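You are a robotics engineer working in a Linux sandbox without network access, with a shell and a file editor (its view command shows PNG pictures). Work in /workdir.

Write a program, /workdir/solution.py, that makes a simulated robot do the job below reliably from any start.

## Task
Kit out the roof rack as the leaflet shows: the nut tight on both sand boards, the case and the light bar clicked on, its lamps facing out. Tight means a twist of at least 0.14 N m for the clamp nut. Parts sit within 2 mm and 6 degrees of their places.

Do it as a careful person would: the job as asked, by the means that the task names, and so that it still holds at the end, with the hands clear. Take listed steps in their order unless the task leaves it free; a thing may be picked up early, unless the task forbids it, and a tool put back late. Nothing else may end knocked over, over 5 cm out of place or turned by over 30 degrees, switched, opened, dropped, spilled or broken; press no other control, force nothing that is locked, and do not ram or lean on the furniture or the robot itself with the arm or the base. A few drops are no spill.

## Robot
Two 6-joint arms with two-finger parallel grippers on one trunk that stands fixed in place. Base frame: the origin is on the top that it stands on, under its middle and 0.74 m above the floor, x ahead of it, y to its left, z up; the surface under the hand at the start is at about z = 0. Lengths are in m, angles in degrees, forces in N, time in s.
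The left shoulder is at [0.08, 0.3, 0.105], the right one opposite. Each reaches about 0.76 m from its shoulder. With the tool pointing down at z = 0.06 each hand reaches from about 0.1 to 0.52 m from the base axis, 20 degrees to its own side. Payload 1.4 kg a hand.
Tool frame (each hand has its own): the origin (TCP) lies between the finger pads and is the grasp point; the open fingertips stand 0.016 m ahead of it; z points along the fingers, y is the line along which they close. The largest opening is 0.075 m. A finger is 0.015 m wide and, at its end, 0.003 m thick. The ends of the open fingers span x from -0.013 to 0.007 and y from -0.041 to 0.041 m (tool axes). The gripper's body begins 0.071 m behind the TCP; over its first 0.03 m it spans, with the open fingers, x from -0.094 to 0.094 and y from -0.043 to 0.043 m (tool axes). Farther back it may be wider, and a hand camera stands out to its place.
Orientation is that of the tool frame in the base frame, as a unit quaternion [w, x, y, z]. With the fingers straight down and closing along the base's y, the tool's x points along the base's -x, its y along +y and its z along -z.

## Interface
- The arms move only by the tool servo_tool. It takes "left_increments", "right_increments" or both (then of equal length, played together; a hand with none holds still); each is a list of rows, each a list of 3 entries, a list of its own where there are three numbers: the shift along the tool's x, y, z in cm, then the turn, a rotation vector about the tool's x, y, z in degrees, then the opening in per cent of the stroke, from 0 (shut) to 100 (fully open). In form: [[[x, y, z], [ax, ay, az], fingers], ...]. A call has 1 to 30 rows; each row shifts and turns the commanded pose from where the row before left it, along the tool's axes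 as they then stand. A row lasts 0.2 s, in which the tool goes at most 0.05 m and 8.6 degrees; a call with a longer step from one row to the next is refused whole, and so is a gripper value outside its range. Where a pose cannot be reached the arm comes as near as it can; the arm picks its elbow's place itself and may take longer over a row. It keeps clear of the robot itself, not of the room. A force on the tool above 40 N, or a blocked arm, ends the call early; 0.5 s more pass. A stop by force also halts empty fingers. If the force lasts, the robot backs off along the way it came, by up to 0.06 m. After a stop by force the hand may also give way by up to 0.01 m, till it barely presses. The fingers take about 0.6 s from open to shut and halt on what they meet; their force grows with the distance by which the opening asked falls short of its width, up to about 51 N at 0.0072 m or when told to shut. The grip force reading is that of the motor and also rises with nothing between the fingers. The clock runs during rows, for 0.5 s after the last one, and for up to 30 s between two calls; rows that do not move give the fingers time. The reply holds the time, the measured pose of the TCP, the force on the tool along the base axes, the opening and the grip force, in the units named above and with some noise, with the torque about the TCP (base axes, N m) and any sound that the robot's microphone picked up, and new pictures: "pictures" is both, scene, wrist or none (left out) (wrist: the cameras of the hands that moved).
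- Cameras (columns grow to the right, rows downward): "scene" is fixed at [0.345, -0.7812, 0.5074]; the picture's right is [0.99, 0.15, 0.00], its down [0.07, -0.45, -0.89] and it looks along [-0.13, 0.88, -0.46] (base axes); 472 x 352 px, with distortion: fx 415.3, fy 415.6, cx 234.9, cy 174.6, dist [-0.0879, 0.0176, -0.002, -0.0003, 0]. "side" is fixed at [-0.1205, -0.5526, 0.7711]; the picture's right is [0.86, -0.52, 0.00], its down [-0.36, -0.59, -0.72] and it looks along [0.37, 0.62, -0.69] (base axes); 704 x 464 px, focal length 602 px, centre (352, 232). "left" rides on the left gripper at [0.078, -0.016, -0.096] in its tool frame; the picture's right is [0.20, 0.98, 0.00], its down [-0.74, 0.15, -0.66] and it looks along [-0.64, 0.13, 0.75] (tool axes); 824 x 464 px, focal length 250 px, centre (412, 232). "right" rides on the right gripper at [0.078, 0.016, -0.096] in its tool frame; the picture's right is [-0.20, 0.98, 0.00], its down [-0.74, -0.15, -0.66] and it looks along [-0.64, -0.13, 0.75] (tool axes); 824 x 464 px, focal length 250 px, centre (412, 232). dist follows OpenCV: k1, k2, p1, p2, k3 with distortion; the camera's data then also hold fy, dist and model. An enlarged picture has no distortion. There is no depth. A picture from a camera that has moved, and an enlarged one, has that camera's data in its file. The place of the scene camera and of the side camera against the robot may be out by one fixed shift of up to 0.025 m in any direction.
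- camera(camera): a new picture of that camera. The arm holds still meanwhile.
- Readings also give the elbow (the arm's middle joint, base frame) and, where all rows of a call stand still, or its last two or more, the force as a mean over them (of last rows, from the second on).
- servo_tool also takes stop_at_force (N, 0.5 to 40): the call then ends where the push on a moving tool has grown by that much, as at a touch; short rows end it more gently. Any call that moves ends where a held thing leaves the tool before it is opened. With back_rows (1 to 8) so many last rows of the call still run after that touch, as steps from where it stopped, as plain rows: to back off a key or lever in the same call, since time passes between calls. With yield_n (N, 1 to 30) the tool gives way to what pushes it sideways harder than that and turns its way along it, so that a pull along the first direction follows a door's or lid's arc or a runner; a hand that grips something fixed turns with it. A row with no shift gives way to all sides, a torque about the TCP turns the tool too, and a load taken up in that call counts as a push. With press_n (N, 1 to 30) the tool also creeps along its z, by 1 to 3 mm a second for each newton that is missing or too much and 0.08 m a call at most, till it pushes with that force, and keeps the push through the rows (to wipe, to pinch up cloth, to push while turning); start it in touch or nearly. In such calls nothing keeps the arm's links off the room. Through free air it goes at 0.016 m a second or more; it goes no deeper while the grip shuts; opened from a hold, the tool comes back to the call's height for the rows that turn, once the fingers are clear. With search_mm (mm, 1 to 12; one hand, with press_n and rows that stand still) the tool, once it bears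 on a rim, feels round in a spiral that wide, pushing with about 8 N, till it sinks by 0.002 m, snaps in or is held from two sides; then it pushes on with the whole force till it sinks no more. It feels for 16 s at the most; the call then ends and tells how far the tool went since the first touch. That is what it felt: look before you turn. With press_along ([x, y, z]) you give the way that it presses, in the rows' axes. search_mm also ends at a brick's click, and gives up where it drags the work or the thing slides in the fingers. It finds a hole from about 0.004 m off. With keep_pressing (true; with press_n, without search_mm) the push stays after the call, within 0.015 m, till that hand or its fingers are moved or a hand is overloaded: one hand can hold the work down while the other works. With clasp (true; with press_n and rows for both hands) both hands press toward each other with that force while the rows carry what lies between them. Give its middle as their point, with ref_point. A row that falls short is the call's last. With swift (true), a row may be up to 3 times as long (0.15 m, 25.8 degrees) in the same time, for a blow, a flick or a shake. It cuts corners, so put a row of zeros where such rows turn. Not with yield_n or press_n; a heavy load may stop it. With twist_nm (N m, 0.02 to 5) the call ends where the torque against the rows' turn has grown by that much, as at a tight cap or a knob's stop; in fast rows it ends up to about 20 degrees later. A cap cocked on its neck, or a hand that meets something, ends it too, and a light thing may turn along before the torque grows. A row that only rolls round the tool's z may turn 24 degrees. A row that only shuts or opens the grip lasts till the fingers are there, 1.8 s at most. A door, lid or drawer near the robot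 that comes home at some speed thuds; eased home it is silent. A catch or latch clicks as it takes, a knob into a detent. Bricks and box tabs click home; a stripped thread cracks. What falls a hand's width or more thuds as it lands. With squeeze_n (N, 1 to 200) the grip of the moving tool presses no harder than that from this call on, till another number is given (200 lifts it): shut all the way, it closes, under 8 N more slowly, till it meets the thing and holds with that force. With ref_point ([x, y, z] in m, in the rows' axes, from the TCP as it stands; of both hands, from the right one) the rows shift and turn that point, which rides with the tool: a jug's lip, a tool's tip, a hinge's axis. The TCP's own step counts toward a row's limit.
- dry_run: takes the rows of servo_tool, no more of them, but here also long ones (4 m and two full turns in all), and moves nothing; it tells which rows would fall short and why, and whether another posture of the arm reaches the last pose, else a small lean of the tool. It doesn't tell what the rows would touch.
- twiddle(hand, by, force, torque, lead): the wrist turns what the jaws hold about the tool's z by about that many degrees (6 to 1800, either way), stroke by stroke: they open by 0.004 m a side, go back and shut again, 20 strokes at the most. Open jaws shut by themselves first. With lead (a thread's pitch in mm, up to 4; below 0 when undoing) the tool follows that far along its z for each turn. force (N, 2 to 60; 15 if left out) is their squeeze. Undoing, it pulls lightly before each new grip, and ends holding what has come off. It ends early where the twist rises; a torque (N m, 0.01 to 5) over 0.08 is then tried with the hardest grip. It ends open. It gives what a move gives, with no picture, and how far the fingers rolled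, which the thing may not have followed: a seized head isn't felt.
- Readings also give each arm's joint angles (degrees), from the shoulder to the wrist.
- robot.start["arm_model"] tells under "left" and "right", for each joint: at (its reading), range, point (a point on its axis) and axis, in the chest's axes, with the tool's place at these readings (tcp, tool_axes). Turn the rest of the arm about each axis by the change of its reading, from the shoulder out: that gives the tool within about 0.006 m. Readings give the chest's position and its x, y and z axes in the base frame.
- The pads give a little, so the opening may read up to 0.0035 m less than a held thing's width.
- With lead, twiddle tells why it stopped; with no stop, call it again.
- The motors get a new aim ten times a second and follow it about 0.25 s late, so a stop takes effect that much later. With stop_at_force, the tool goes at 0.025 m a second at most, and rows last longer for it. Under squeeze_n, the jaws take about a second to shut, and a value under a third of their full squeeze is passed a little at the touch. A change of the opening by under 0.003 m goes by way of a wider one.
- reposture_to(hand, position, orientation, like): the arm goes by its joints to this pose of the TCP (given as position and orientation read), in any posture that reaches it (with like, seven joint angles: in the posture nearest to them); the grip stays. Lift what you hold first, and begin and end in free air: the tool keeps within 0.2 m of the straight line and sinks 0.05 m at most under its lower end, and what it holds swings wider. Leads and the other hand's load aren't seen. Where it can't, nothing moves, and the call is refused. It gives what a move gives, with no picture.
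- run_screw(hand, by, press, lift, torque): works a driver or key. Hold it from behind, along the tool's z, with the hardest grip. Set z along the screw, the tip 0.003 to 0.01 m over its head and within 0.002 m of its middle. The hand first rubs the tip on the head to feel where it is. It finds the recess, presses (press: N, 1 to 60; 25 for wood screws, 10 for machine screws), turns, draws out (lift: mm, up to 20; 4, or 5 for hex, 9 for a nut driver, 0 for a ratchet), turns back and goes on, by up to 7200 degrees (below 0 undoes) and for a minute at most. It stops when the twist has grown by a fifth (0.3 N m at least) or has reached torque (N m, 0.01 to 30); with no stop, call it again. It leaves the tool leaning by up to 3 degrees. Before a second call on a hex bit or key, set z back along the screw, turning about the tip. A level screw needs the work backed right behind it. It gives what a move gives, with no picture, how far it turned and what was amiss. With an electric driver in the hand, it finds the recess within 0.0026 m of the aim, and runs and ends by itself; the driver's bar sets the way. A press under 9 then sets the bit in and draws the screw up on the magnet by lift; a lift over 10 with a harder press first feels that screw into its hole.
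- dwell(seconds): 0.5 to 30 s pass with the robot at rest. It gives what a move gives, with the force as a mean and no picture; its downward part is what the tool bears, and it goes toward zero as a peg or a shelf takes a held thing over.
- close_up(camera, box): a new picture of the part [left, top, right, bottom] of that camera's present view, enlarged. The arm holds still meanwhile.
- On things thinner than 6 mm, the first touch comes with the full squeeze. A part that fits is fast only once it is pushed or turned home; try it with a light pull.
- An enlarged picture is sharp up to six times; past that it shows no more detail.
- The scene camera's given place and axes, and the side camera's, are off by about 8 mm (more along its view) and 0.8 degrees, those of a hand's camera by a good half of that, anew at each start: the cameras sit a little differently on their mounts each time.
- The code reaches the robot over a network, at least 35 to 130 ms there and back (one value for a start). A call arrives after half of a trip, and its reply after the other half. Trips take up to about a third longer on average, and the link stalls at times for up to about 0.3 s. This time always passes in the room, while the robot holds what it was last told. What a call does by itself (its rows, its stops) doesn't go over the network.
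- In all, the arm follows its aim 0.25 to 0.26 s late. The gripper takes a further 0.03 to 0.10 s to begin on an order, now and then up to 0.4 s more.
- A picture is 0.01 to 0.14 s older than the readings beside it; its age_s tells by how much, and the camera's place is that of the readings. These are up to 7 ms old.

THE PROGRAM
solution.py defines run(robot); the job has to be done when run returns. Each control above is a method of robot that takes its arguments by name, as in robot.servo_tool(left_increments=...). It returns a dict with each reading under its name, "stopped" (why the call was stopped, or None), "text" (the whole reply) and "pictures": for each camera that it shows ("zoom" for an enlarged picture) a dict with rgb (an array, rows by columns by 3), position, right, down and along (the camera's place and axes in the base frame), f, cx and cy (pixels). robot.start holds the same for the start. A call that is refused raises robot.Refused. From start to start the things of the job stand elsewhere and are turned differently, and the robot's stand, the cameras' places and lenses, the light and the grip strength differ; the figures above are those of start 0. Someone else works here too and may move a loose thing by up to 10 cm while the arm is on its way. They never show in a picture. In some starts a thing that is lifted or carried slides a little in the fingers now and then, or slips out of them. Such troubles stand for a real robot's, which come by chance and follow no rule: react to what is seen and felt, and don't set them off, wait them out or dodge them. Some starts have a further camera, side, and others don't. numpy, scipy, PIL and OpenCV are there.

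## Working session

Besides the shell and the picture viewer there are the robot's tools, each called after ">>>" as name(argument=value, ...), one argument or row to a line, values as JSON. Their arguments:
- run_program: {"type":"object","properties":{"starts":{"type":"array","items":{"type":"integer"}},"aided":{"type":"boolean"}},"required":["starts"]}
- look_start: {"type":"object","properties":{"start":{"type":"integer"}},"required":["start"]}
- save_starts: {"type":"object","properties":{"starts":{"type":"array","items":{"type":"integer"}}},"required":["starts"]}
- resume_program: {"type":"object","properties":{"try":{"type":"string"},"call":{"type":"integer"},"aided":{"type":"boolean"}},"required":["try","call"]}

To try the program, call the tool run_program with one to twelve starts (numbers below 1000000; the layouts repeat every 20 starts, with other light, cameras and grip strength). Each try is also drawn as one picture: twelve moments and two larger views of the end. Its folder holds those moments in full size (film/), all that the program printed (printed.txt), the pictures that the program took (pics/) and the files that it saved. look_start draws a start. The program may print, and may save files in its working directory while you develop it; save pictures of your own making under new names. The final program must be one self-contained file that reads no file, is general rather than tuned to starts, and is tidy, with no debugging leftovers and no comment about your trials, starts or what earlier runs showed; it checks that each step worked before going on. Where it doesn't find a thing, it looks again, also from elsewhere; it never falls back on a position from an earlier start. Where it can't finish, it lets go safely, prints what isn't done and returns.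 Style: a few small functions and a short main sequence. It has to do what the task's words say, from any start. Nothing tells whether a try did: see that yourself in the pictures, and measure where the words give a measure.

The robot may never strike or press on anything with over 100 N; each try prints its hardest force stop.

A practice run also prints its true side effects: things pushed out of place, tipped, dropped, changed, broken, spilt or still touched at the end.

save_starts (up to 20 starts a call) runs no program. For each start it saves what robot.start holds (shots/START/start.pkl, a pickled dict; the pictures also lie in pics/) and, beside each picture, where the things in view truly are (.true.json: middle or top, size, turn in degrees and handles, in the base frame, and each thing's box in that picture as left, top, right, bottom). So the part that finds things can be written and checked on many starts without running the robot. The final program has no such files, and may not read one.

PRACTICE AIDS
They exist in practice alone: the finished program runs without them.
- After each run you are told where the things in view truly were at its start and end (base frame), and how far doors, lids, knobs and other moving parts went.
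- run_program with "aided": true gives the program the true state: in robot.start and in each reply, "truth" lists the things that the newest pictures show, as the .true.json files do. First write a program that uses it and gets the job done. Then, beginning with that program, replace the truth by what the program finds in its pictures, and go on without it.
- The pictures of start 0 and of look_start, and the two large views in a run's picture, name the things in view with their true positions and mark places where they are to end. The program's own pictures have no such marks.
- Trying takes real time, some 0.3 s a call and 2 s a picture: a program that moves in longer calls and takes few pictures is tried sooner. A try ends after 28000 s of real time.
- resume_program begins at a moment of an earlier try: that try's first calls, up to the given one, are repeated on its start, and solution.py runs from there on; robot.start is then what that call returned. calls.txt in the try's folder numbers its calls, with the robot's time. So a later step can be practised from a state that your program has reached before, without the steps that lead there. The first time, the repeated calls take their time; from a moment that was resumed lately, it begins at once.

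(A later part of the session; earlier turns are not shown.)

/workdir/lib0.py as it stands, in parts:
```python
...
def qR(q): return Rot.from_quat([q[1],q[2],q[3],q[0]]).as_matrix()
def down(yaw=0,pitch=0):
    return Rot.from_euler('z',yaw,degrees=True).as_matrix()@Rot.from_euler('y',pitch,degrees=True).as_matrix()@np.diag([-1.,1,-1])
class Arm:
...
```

View /workdir/pics/a.png

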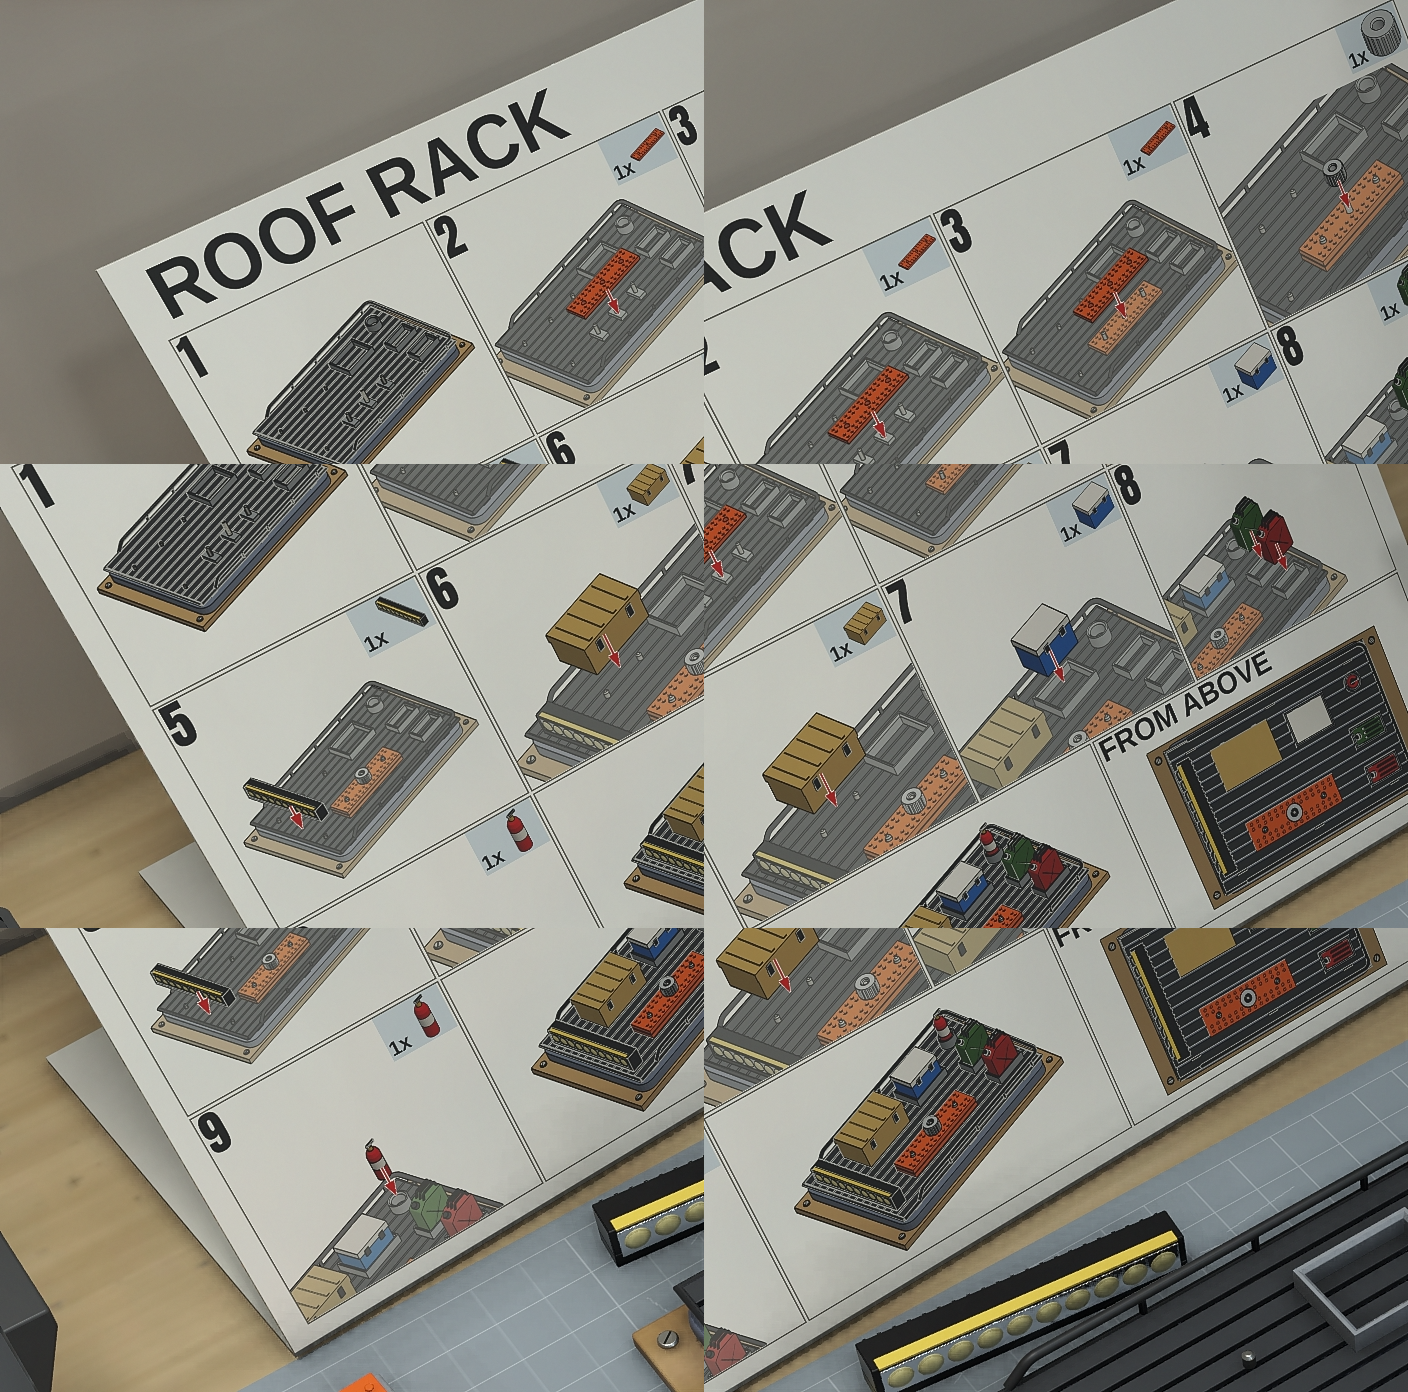

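View /workdir/pics/b.png

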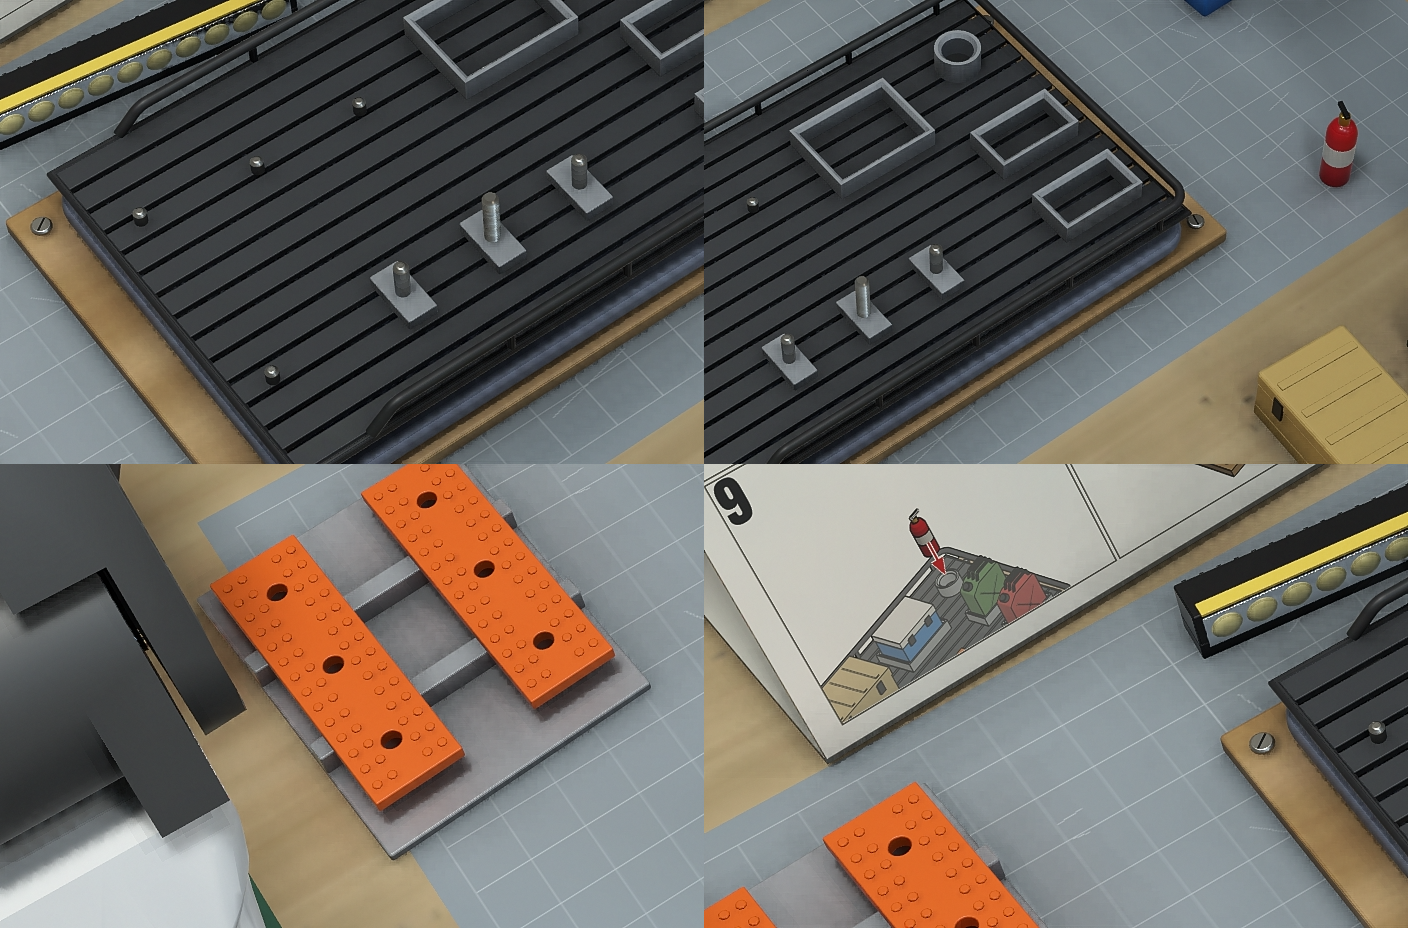

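View /workdir/runs/003_start13/film.png

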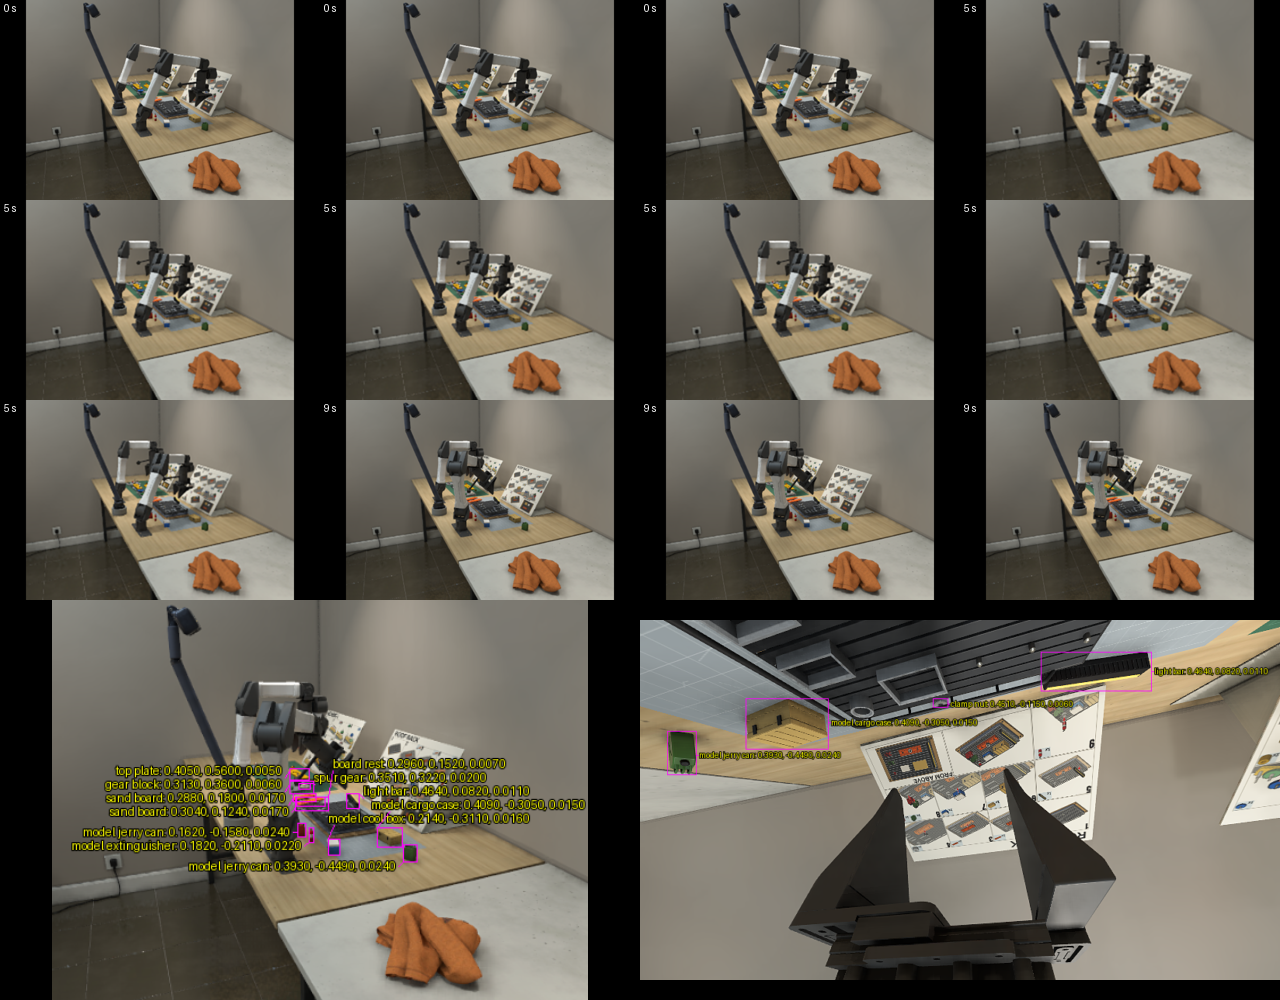

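View /workdir/pics/m_scene0.png

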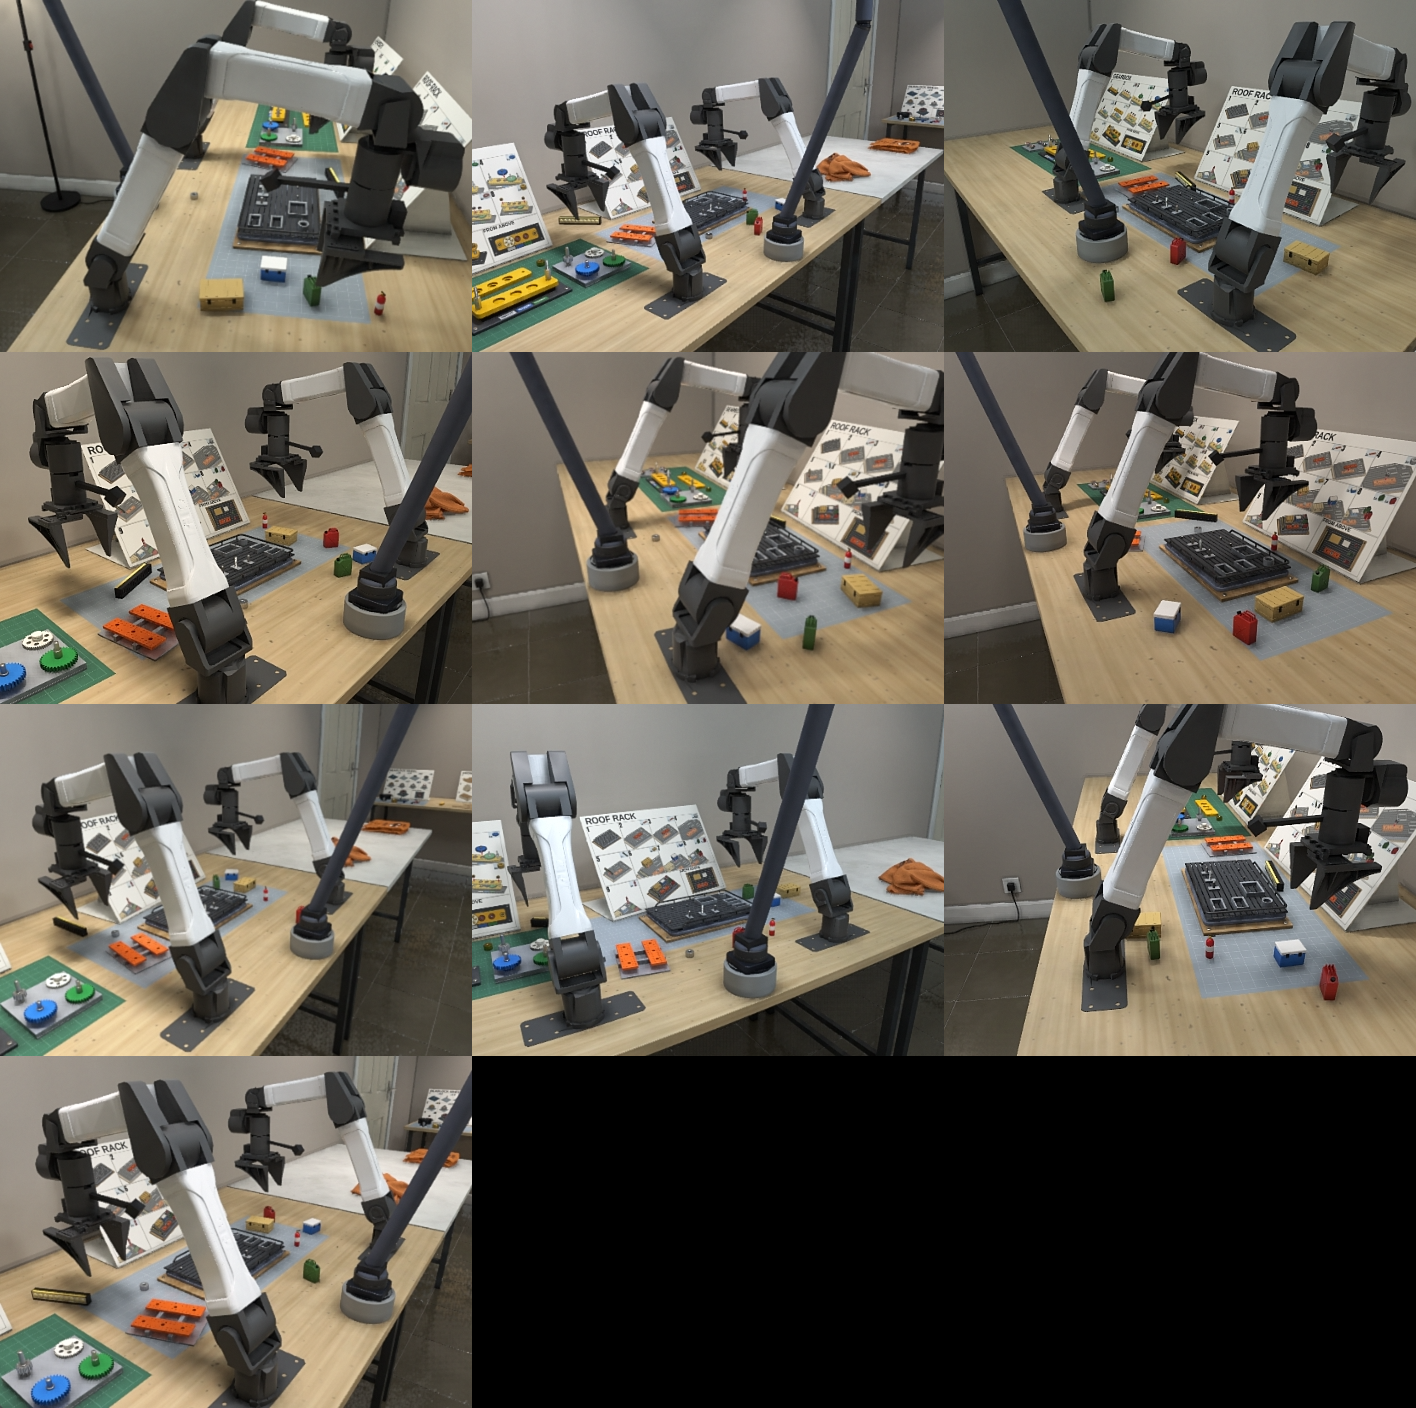

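View /workdir/pics/m_right0.png

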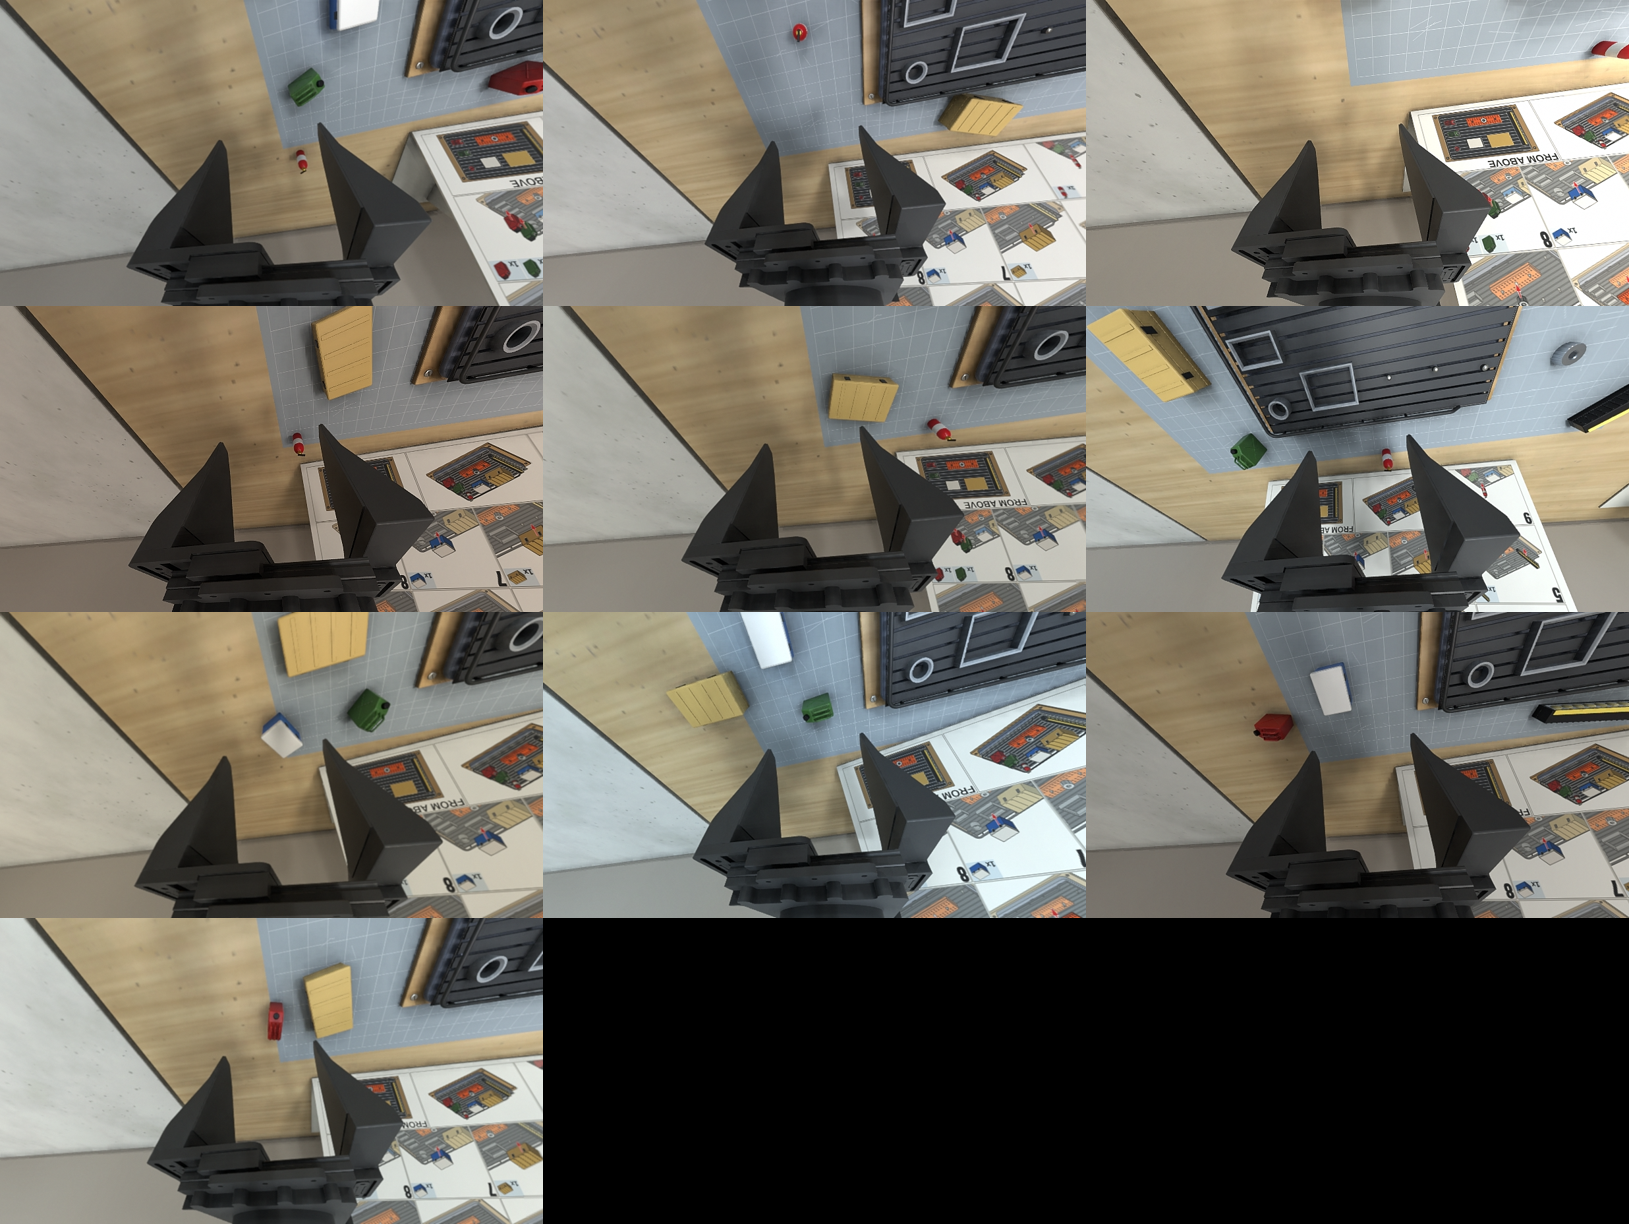

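```bash
cd /workdir; cat > kin.py <<'E'
import numpy as np
from scipy.spatial.transform import Rotation as Rot
def rotv(v): return Rot.from_rotvec(v).as_matrix()
class Kin:
    def __init__(s,start,side):
        m=start['arm_model'][side]; keep=[0,1,3,4,5,6]
        c=np.array(start['chest position'])
        s.at=np.radians(m['at'])[keep]; s.lim=np.radians(m['range'])[keep]
        s.pt=np.array(m['point'])[keep]+c; a=np.array(m['axis'])[keep]; s.ax=a/np.linalg.norm(a,axis=1)[:,None]
        s.tcp=np.array(m['tcp'])+c; u,_,v=np.linalg.svd(np.array(m['tool_axes']).T); s.R=u@v
    def fk(s,q):
        R=np.eye(3);t=np.zeros(3);P=[];A=[]
        for i in range(6):
            P.append(R@s.pt[i]+t);A.append(R@s.ax[i])
            Q=rotv(s.ax[i]*(q[i]-s.at[i])); t=t+R@(s.pt[i]-Q@s.pt[i]);R=R@Q
        p=R@s.tcp+t;P=np.array(P);A=np.array(A)
        return p,R@s.R,np.vstack([np.cross(A,p-P).T,A.T]),P
    def ik(s,p,R,q=None):
        if q is None:
            q=s.at.copy()
            az=np.arctan2(p[1]-s.pt[0][1],p[0]-s.pt[0][0]); q[0]=az*s.ax[0][2]
            yaw=np.arctan2(-R[1,0],-R[0,0]); d=(yaw-az+np.pi)%(2*np.pi)-np.pi
            q[5]=d*np.sign(s.ax[5][2])
        for _ in range(40):
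            pp,RR,J,_=s.fk(q); e=np.r_[p-pp,Rot.from_matrix(R@RR.T).as_rotvec()]
            if np.abs(e).max()<1e-5: break
            d=np.linalg.solve(J.T@J+1e-5*np.eye(6),J.T@e); q=q+d*min(1,0.4/np.abs(d).max())
        return q,np.abs(e).max()<1e-3
E
cat > t1.py <<'E'
import pickle,numpy as np
from kin import *
from lib0 import down,qR
st=pickle.load(open('shots/13/start.pkl','rb'))
k=Kin(st,'right')
q=np.radians([49.0, -10.5, 116.1, 39.3, 123.3, 38.2]);print(k.fk(q)[0],'want [0.326, -0.0983, 0.1497]')
q=np.radians([32.1, 24.4, 67.6, 87.5, 89.3, 32.0]);print(k.fk(q)[:2],'want [0.3352, -0.0975, 0.1565]')
for pitch in (0,-10,-20,-30,10):
  print('pitch',pitch)
  for z in (0.01,0.04,0.06,0.08,0.1,0.12,0.14,0.16,0.18,0.2,0.25,0.3):
    ok=[]
    for r in np.arange(0.02,0.75,0.01):
        q,o=k.ik(np.array([0.06+r,-0.3,z]),down(0,pitch))
        if o and (q>k.lim[:,0]).all() and (q<k.lim[:,1]).all(): ok.append(round(r,2))
    print('  z',z,(ok[0],ok[-1],len(ok)==round((ok[-1]-ok[0])*100)+1) if ok else None)
for s in range(20):
    st=pickle.load(open(f'shots/{s}/start.pkl','rb'))
    print(s,[ (c,st['pictures'][c]['f']) for c in st['pictures']], [np.round(qR(st[h+'_orientation']).T@(st['pictures'][h]['position']-st[h+'_position']),4) for h in('left','right')])
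E
python3 t1.py
```

```text
[ 0.32613694 -0.09827178  0.15018   ] want [0.326, -0.0983, 0.1497]
(array([ 0.33525989, -0.09731729,  0.15658182]), array([[-9.99998106e-01, -1.67516881e-03,  9.90894760e-04],
       [-1.66009478e-03,  9.99885776e-01,  1.50226135e-02],
       [-1.01594699e-03,  1.50209400e-02, -9.99886663e-01]])) want [0.3352, -0.0975, 0.1565]
pitch 0
  z 0.01 (np.float64(0.02), np.float64(0.46), True)
  z 0.04 (np.float64(0.02), np.float64(0.45), True)
  z 0.06 (np.float64(0.02), np.float64(0.44), True)
  z 0.08 (np.float64(0.02), np.float64(0.42), True)
  z 0.1 (np.float64(0.04), np.float64(0.41), True)
  z 0.12 (np.float64(0.06), np.float64(0.39), True)
  z 0.14 (np.float64(0.09), np.float64(0.36), True)
  z 0.16 (np.float64(0.13), np.float64(0.32), True)
  z 0.18 (np.float64(0.22), np.float64(0.23), True)
  z 0.2 None
  z 0.25 None
  z 0.3 None
pitch -10
  z 0.01 (np.float64(0.02), np.float64(0.51), True)
  z 0.04 (np.float64(0.02), np.float64(0.5), True)
  z 0.06 (np.float64(0.02), np.float64(0.49), True)
  z 0.08 (np.float64(0.03), np.float64(0.48), True)
  z 0.1 (np.float64(0.04), np.float64(0.47), True)
  z 0.12 (np.float64(0.05), np.float64(0.45), True)
  z 0.14 (np.float64(0.07), np.float64(0.44), True)
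  z 0.16 (np.float64(0.09), np.float64(0.41), True)
  z 0.18 (np.float64(0.12), np.float64(0.38), True)
  z 0.2 (np.float64(0.16), np.float64(0.34), True)
  z 0.25 None
  z 0.3 None
pitch -20
  z 0.01 (np.float64(0.02), np.float64(0.55), True)
  z 0.04 (np.float64(0.02), np.float64(0.54), True)
  z 0.06 (np.float64(0.02), np.float64(0.53), True)
  z 0.08 (np.float64(0.03), np.float64(0.53), True)
  z 0.1 (np.float64(0.04), np.float64(0.52), True)
  z 0.12 (np.float64(0.05), np.float64(0.51), True)
  z 0.14 (np.float64(0.06), np.float64(0.49), True)
  z 0.16 (np.float64(0.07), np.float64(0.48), True)
  z 0.18 (np.float64(0.09), np.float64(0.46), True)
  z 0.2 (np.float64(0.11), np.float64(0.44), True)
  z 0.25 (np.float64(0.21), np.float64(0.35), True)
  z 0.3 None
pitch -30
  z 0.01 (np.float64(0.06), np.float64(0.6), True)
  z 0.04 (np.float64(0.04), np.float64(0.59), True)
  z 0.06 (np.float64(0.03), np.float64(0.58), True)
  z 0.08 (np.float64(0.03), np.float64(0.57), True)
  z 0.1 (np.float64(0.04), np.float64(0.56), True)
  z 0.12 (np.float64(0.04), np.float64(0.55), True)
  z 0.14 (np.float64(0.05), np.float64(0.54), True)
  z 0.16 (np.float64(0.06), np.float64(0.53), True)
  z 0.18 (np.float64(0.07), np.float64(0.52), True)
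  z 0.2 (np.float64(0.08), np.float64(0.5), True)
  z 0.25 (np.float64(0.13), np.float64(0.45), True)
  z 0.3 (np.float64(0.24), np.float64(0.35), True)
pitch 10
  z 0.01 (np.float64(0.02), np.float64(0.41), True)
  z 0.04 (np.float64(0.02), np.float64(0.39), True)
  z 0.06 (np.float64(0.02), np.float64(0.38), True)
  z 0.08 (np.float64(0.02), np.float64(0.36), True)
  z 0.1 (np.float64(0.04), np.float64(0.33), True)
  z 0.12 (np.float64(0.07), np.float64(0.3), True)
  z 0.14 (np.float64(0.13), np.float64(0.25), True)
  z 0.16 None
  z 0.18 None
  z 0.2 None
  z 0.25 None
  z 0.3 None
0 [('scene', 415.3), ('right', 250.3), ('left', 250.3), ('side', 602.0)] [array([ 0.0772, -0.0163, -0.0965]), array([ 0.078 ,  0.0154, -0.0962])]
1 [('scene', 434.2), ('right', 250.3), ('left', 250.3), ('side', 637.4)] [array([ 0.078 , -0.0169, -0.0965]), array([ 0.078 ,  0.0151, -0.0952])]
2 [('scene', 407.8), ('right', 250.3), ('left', 250.3), ('side', 637.4)] [array([ 0.0792, -0.0163, -0.0965]), array([ 0.0787,  0.0176, -0.0961])]
3 [('scene', 434.2), ('right', 250.3), ('left', 250.3), ('side', 637.4)] [array([ 0.0779, -0.0149, -0.0964]), array([ 0.0769,  0.016 , -0.0962])]
4 [('scene', 401.4), ('right', 250.3), ('left', 250.3), ('side', 637.4)] [array([ 0.0788, -0.0157, -0.0965]), array([ 0.0777,  0.0173, -0.0961])]
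5 [('scene', 400.8), ('right', 250.3), ('left', 250.3), ('side', 637.4)] [array([ 0.0787, -0.0157, -0.0967]), array([ 0.0776,  0.0171, -0.0961])]
6 [('scene', 364.4), ('right', 250.3), ('left', 250.3), ('side', 637.4)] [array([ 0.0791, -0.016 , -0.097 ]), array([ 0.0782,  0.0171, -0.096 ])]
7 [('scene', 395.0), ('right', 250.3), ('left', 250.3), ('side', 637.4)] [array([ 0.0774, -0.0165, -0.0966]), array([ 0.0785,  0.0154, -0.0961])]
8 [('scene', 424.1), ('right', 250.3), ('left', 250.3), ('side', 637.4)] [array([ 0.0771, -0.016 , -0.0965]), array([ 0.0781,  0.0153, -0.096 ])]
9 [('scene', 398.0), ('right', 250.3), ('left', 250.3), ('side', 637.4)] [array([ 0.0777, -0.0158, -0.0966]), array([ 0.0772,  0.0158, -0.0963])]
10 [('scene', 434.2), ('right', 250.3), ('left', 250.3), ('side', 473.3)] [array([ 0.0781, -0.0171, -0.0962]), array([ 0.0769,  0.0152, -0.0942])]
11 [('scene', 434.2), ('right', 250.3), ('left', 250.3), ('side', 637.4)] [array([ 0.0782, -0.0167, -0.0966]), array([ 0.079 ,  0.0157, -0.0965])]
12 [('scene', 434.2), ('right', 250.3), ('left', 250.3), ('side', 588.1)] [array([ 0.078 , -0.0153, -0.0966]), array([ 0.0773,  0.0157, -0.0962])]
13 [('scene', 434.2), ('right', 250.3), ('left', 250.3), ('side', 637.4)] [array([ 0.0823, -0.0162, -0.0938]), array([ 0.078 ,  0.0174, -0.0962])]
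14 [('scene', 434.2), ('right', 250.3), ('left', 250.3), ('side', 637.4)] [array([ 0.0774, -0.0156, -0.0964]), array([ 0.0778,  0.0152, -0.0965])]
15 [('scene', 407.9), ('right', 250.3), ('left', 250.3), ('side', 637.4)] [array([ 0.0791, -0.0162, -0.0963]), array([ 0.0785,  0.0169, -0.0963])]
16 [('scene', 434.2), ('right', 250.3), ('left', 250.3), ('side', 575.7)] [array([ 0.0782, -0.015 , -0.0965]), array([ 0.0769,  0.0166, -0.0966])]
17 [('scene', 434.2), ('right', 250.3), ('left', 250.3), ('side', 564.1)] [array([ 0.0788, -0.0157, -0.0965]), array([ 0.0776,  0.0171, -0.0964])]
18 [('scene', 434.2), ('right', 250.3), ('left', 250.3), ('side', 637.4)] [array([ 0.0807, -0.0161, -0.0953]), array([ 0.0763,  0.0163, -0.0949])]
19 [('scene', 382.0), ('right', 250.3), ('left', 250.3), ('side', 637.4)] [array([ 0.0784, -0.0154, -0.0965]), array([ 0.0775,  0.0165, -0.0963])]
```

```bash
cd /workdir; cat lib0.py > solution.py; cat >> solution.py <<'E'
import pickle,time
def run(robot):
    A=Arm(robot,'right'); log=[]
    def go(p,R,tag,extra=None):
        rows=A.rows(p,R)
        if extra: rows=rows+extra
        o=robot.servo_tool(right_increments=rows); A.p=np.array(p,float);A.R=R
        log.append((tag,A.p.copy(),R.copy(),{k:v for k,v in o.items() if k!='pictures'}))
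        print(tag,np.round((np.array(o['right_position'])-A.p)*1000,1),np.round(np.degrees(Rot.from_matrix(qR(o['right_orientation'])@R.T).as_rotvec()),2),o['right_wrist_force'],o['right_joint angles'],o['time'])
    p=np.array([0.32,-0.12,0.09]);R=down(0)
    go(p,R,'start')
    for i in range(3): go(p,R,'zero')
    for ax in (0,1,2):
        for sg,n in ((1,6),(-1,10),(1,4)):
            for i in range(n):
                p=p+np.eye(3)[ax]*sg*0.001; go(p,R,f'ax{ax} {sg:+d}')
    for ax in (0,1,2):
      for amp in (0.8,):
        d=np.eye(3)[ax]
        go(p+d*0.02,R,'away')
        go(p,R,'back')
        go(p-d*0.02,R,'away')
        go(p,R,'back')
    pickle.dump(log,open('log.pkl','wb'))
E
```

```text
(no output)
```

>>> run_program(
  starts=[13],
)

```text
start 13: the program ran to its end; ended at 62 s after 76 calls; force stops 0; side effects: none; picture: runs/005_start13/film.png
truly, at the start (base frame, m): sand board middle [0.288, 0.18, 0.017], turned 16.0 degrees; sand board middle [0.304, 0.124, 0.017], turned 16.0 degrees; model jerry can middle [0.162, -0.158, 0.024], turned 168.0 degrees; model jerry can middle [0.393, -0.449, 0.024], turned -69.0 degrees; model extinguisher middle [0.182, -0.211, 0.022], turned 130.0 degrees; model cool box middle [0.214, -0.311, 0.016], turned -108.0 degrees; clamp nut middle [0.451, -0.115, 0.006], turned -148.0 degrees; model cargo case middle [0.409, -0.305, 0.015], turned -84.0 degrees; light bar middle [0.464, 0.082, 0.011], turned 169.0 degrees; spur gear middle [0.351, 0.322, 0.02], turned -90.0 degrees; input gear middle [0.351, 0.398, 0.032], turned -90.0 degrees; gear block middle [0.313, 0.36, 0.006], turned -90.0 degrees; output gear middle [0.275, 0.322, 0.027], turned -90.0 degrees; thumb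 nut middle [0.423, 0.43, 0.006], turned -90.0 degrees; idler gear middle [0.275, 0.398, 0.027], turned -90.0 degrees; board rest middle [0.296, 0.152, 0.007], turned 16.0 degrees
truly, at the end (base frame, m): sand board middle [0.288, 0.18, 0.017], turned 16.0 degrees; sand board middle [0.304, 0.124, 0.017], turned 16.0 degrees; model jerry can middle [0.162, -0.158, 0.024], turned 168.0 degrees; model jerry can middle [0.393, -0.449, 0.024], turned -69.0 degrees; model extinguisher middle [0.182, -0.211, 0.022], turned 130.0 degrees; model cool box middle [0.214, -0.311, 0.016], turned -108.0 degrees; clamp nut middle [0.451, -0.115, 0.006], turned -148.0 degrees; model cargo case middle [0.409, -0.305, 0.015], turned -84.0 degrees; light bar middle [0.464, 0.082, 0.011], turned 169.0 degrees; spur gear middle [0.351, 0.322, 0.02], turned -90.0 degrees; input gear middle [0.351, 0.398, 0.032], turned -90.0 degrees; gear block middle [0.313, 0.36, 0.006], turned -90.0 degrees; thumb nut middle [0.423, 0.43, 0.006], turned -90.0 degrees; idler gear middle [0.275, 0.398, 0.027], turned -90.0 degrees; board rest middle [0.296, 0.152, 0.007], turned 16.0 degrees; top plate middle [0.405, 0.56, 0.005], turned -87.0 degrees
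46 -0.11] [-1.0, 0.5, -0.9] [30.5, 18.3, 0.0, 90.9, 71.1, 89.4, 30.6] 43.5
ax2 -1 [-0.4  0.4  0.1] [ 0.34  0.46 -0.11] [2.3, 1.0, 0.3] [30.5, 18.3, 0.0, 90.9, 71.0, 89.5, 30.6] 44.3
ax2 -1 [0.  1.4 0.5] [0.46 0.23 0.  ] [1.4, 1.3, 0.7] [30.6, 18.3, 0.0, 90.9, 70.8, 89.5, 30.6] 45.1
ax2 -1 [-0.3  1.8  1.5] [0.46 0.23 0.  ] [6.1, 1.6, 2.2] [30.7, 18.3, 0.0, 90.9, 70.8, 89.4, 30.6] 45.9
ax2 -1 [-0.5  1.3  1.9] [0.34 0.23 0.  ] [3.7, 2.0, 1.0] [30.6, 18.3, 0.0, 91.2, 70.6, 89.5, 30.6] 46.7
ax2 -1 [-0.6  1.1  1.2] [0.34 0.23 0.  ] [2.7, 2.4, 2.2] [30.6, 18.3, 0.0, 91.5, 70.3, 89.5, 30.6] 47.5
ax2 -1 [-0.6  1.3  1.4] [ 0.46  0.23 -0.11] [2.0, 0.7, 1.2] [30.5, 18.3, 0.0, 91.7, 70.0, 89.5, 30.6] 48.3
ax2 -1 [-0.2  1.2  1.5] [ 0.46  0.23 -0.11] [1.6, 1.0, 1.7] [30.5, 18.3, 0.0, 91.9, 69.8, 89.5, 30.6] 49.1
ax2 +1 [-0.2  1.2  0.5] [ 0.46  0.23 -0.11] [2.4, 1.6, 1.8] [30.5, 18.3, 0.0, 91.9, 69.8, 89.5, 30.6] 49.9
ax2 +1 [-0.5  1.2 -0.4] [0.34 0.23 0.  ] [-0.4, -0.9, -1.0] [30.6, 18.3, 0.0, 91.9, 69.9, 89.5, 30.6] 50.7
ax2 +1 [-0.4  1.2 -1.4] [0.46 0.23 0.  ] [-0.3, -0.6, -0.5] [30.6, 18.3, 0.0, 91.9, 69.9, 89.5, 30.6] 51.5
ax2 +1 [-0.6  1.  -2.4] [ 0.46  0.34 -0.11] [-2.2, -1.1, -0.9] [30.6, 18.3, 0.0, 91.9, 69.9, 89.5, 30.6] 52.3
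away [-1.6  2.3  1.3] [ 0.8  -0.34 -0.11] [-5.2, -3.1, -1.6] [29.3, 21.3, 0.0, 86.9, 71.2, 89.5, 29.4] 53.1
back [ 0.8  1.1 -3.3] [0.23 0.69 0.23] [6.7, 2.8, 1.3] [30.5, 19.1, 0.0, 91.1, 70.4, 89.5, 30.3] 53.9
away [ 0.7  0.5 -2.3] [0.23 0.69 0.34] [5.2, 1.6, 1.9] [32.1, 15.1, 0.0, 96.0, 69.3, 89.4, 31.8] 54.6
back [-2.8  2.6  1. ] [ 0.69 -0.23 -0.11] [-5.4, -3.0, -2.1] [30.9, 17.5, 0.0, 92.1, 69.9, 89.5, 31.0] 55.4
away [-1.7  0.5  1. ] [ 0.8  -0.23  0.23] [-4.6, -4.2, -2.4] [33.3, 19.7, 0.0, 89.1, 70.6, 89.4, 33.1] 56.2
back [-1.   4.2 -2.9] [ 0.34  0.57 -0.11] [6.5, 4.9, 3.0] [31.0, 18.9, 0.0, 91.2, 70.3, 89.5, 31.1] 57.0
away [-1.6  3.6 -2.3] [ 0.23  0.69 -0.11] [3.9, 3.5, 1.3] [28.2, 16.7, 0.0, 94.0, 69.8, 89.5, 28.3] 57.8
back [-1.6 -0.2  1.6] [ 0.69 -0.23  0.23] [-5.1, -3.0, -1.5] [30.5, 17.4, 0.0, 92.0, 70.1, 89.5, 30.3] 58.6
away [-1.5 -0.4 -0.5] [0.46 0.11 0.34] [-3.0, -2.7, -2.8] [30.5, 17.4, 0.0, 88.0, 74.4, 89.5, 30.2] 59.4
back [0.9 1.2 5.8] [ 0.92 -0.57  0.23] [0.0, 0.0, 2.3] [30.5, 17.4, 0.0, 91.0, 70.6, 89.5, 30.3] 60.2
away [0.1 1.6 5.2] [ 0.8  -0.46  0.23] [1.2, 0.8, 1.7] [30.6, 18.1, 0.0, 94.9, 66.3, 89.5, 30.4] 61.0
back [-2.2 -0.2 -2.4] [0.34 0.46 0.23] [-3.2, -2.2, -2.3] [30.6, 18.1, 0.0, 92.2, 70.0, 89.5, 30.3] 61.8
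```

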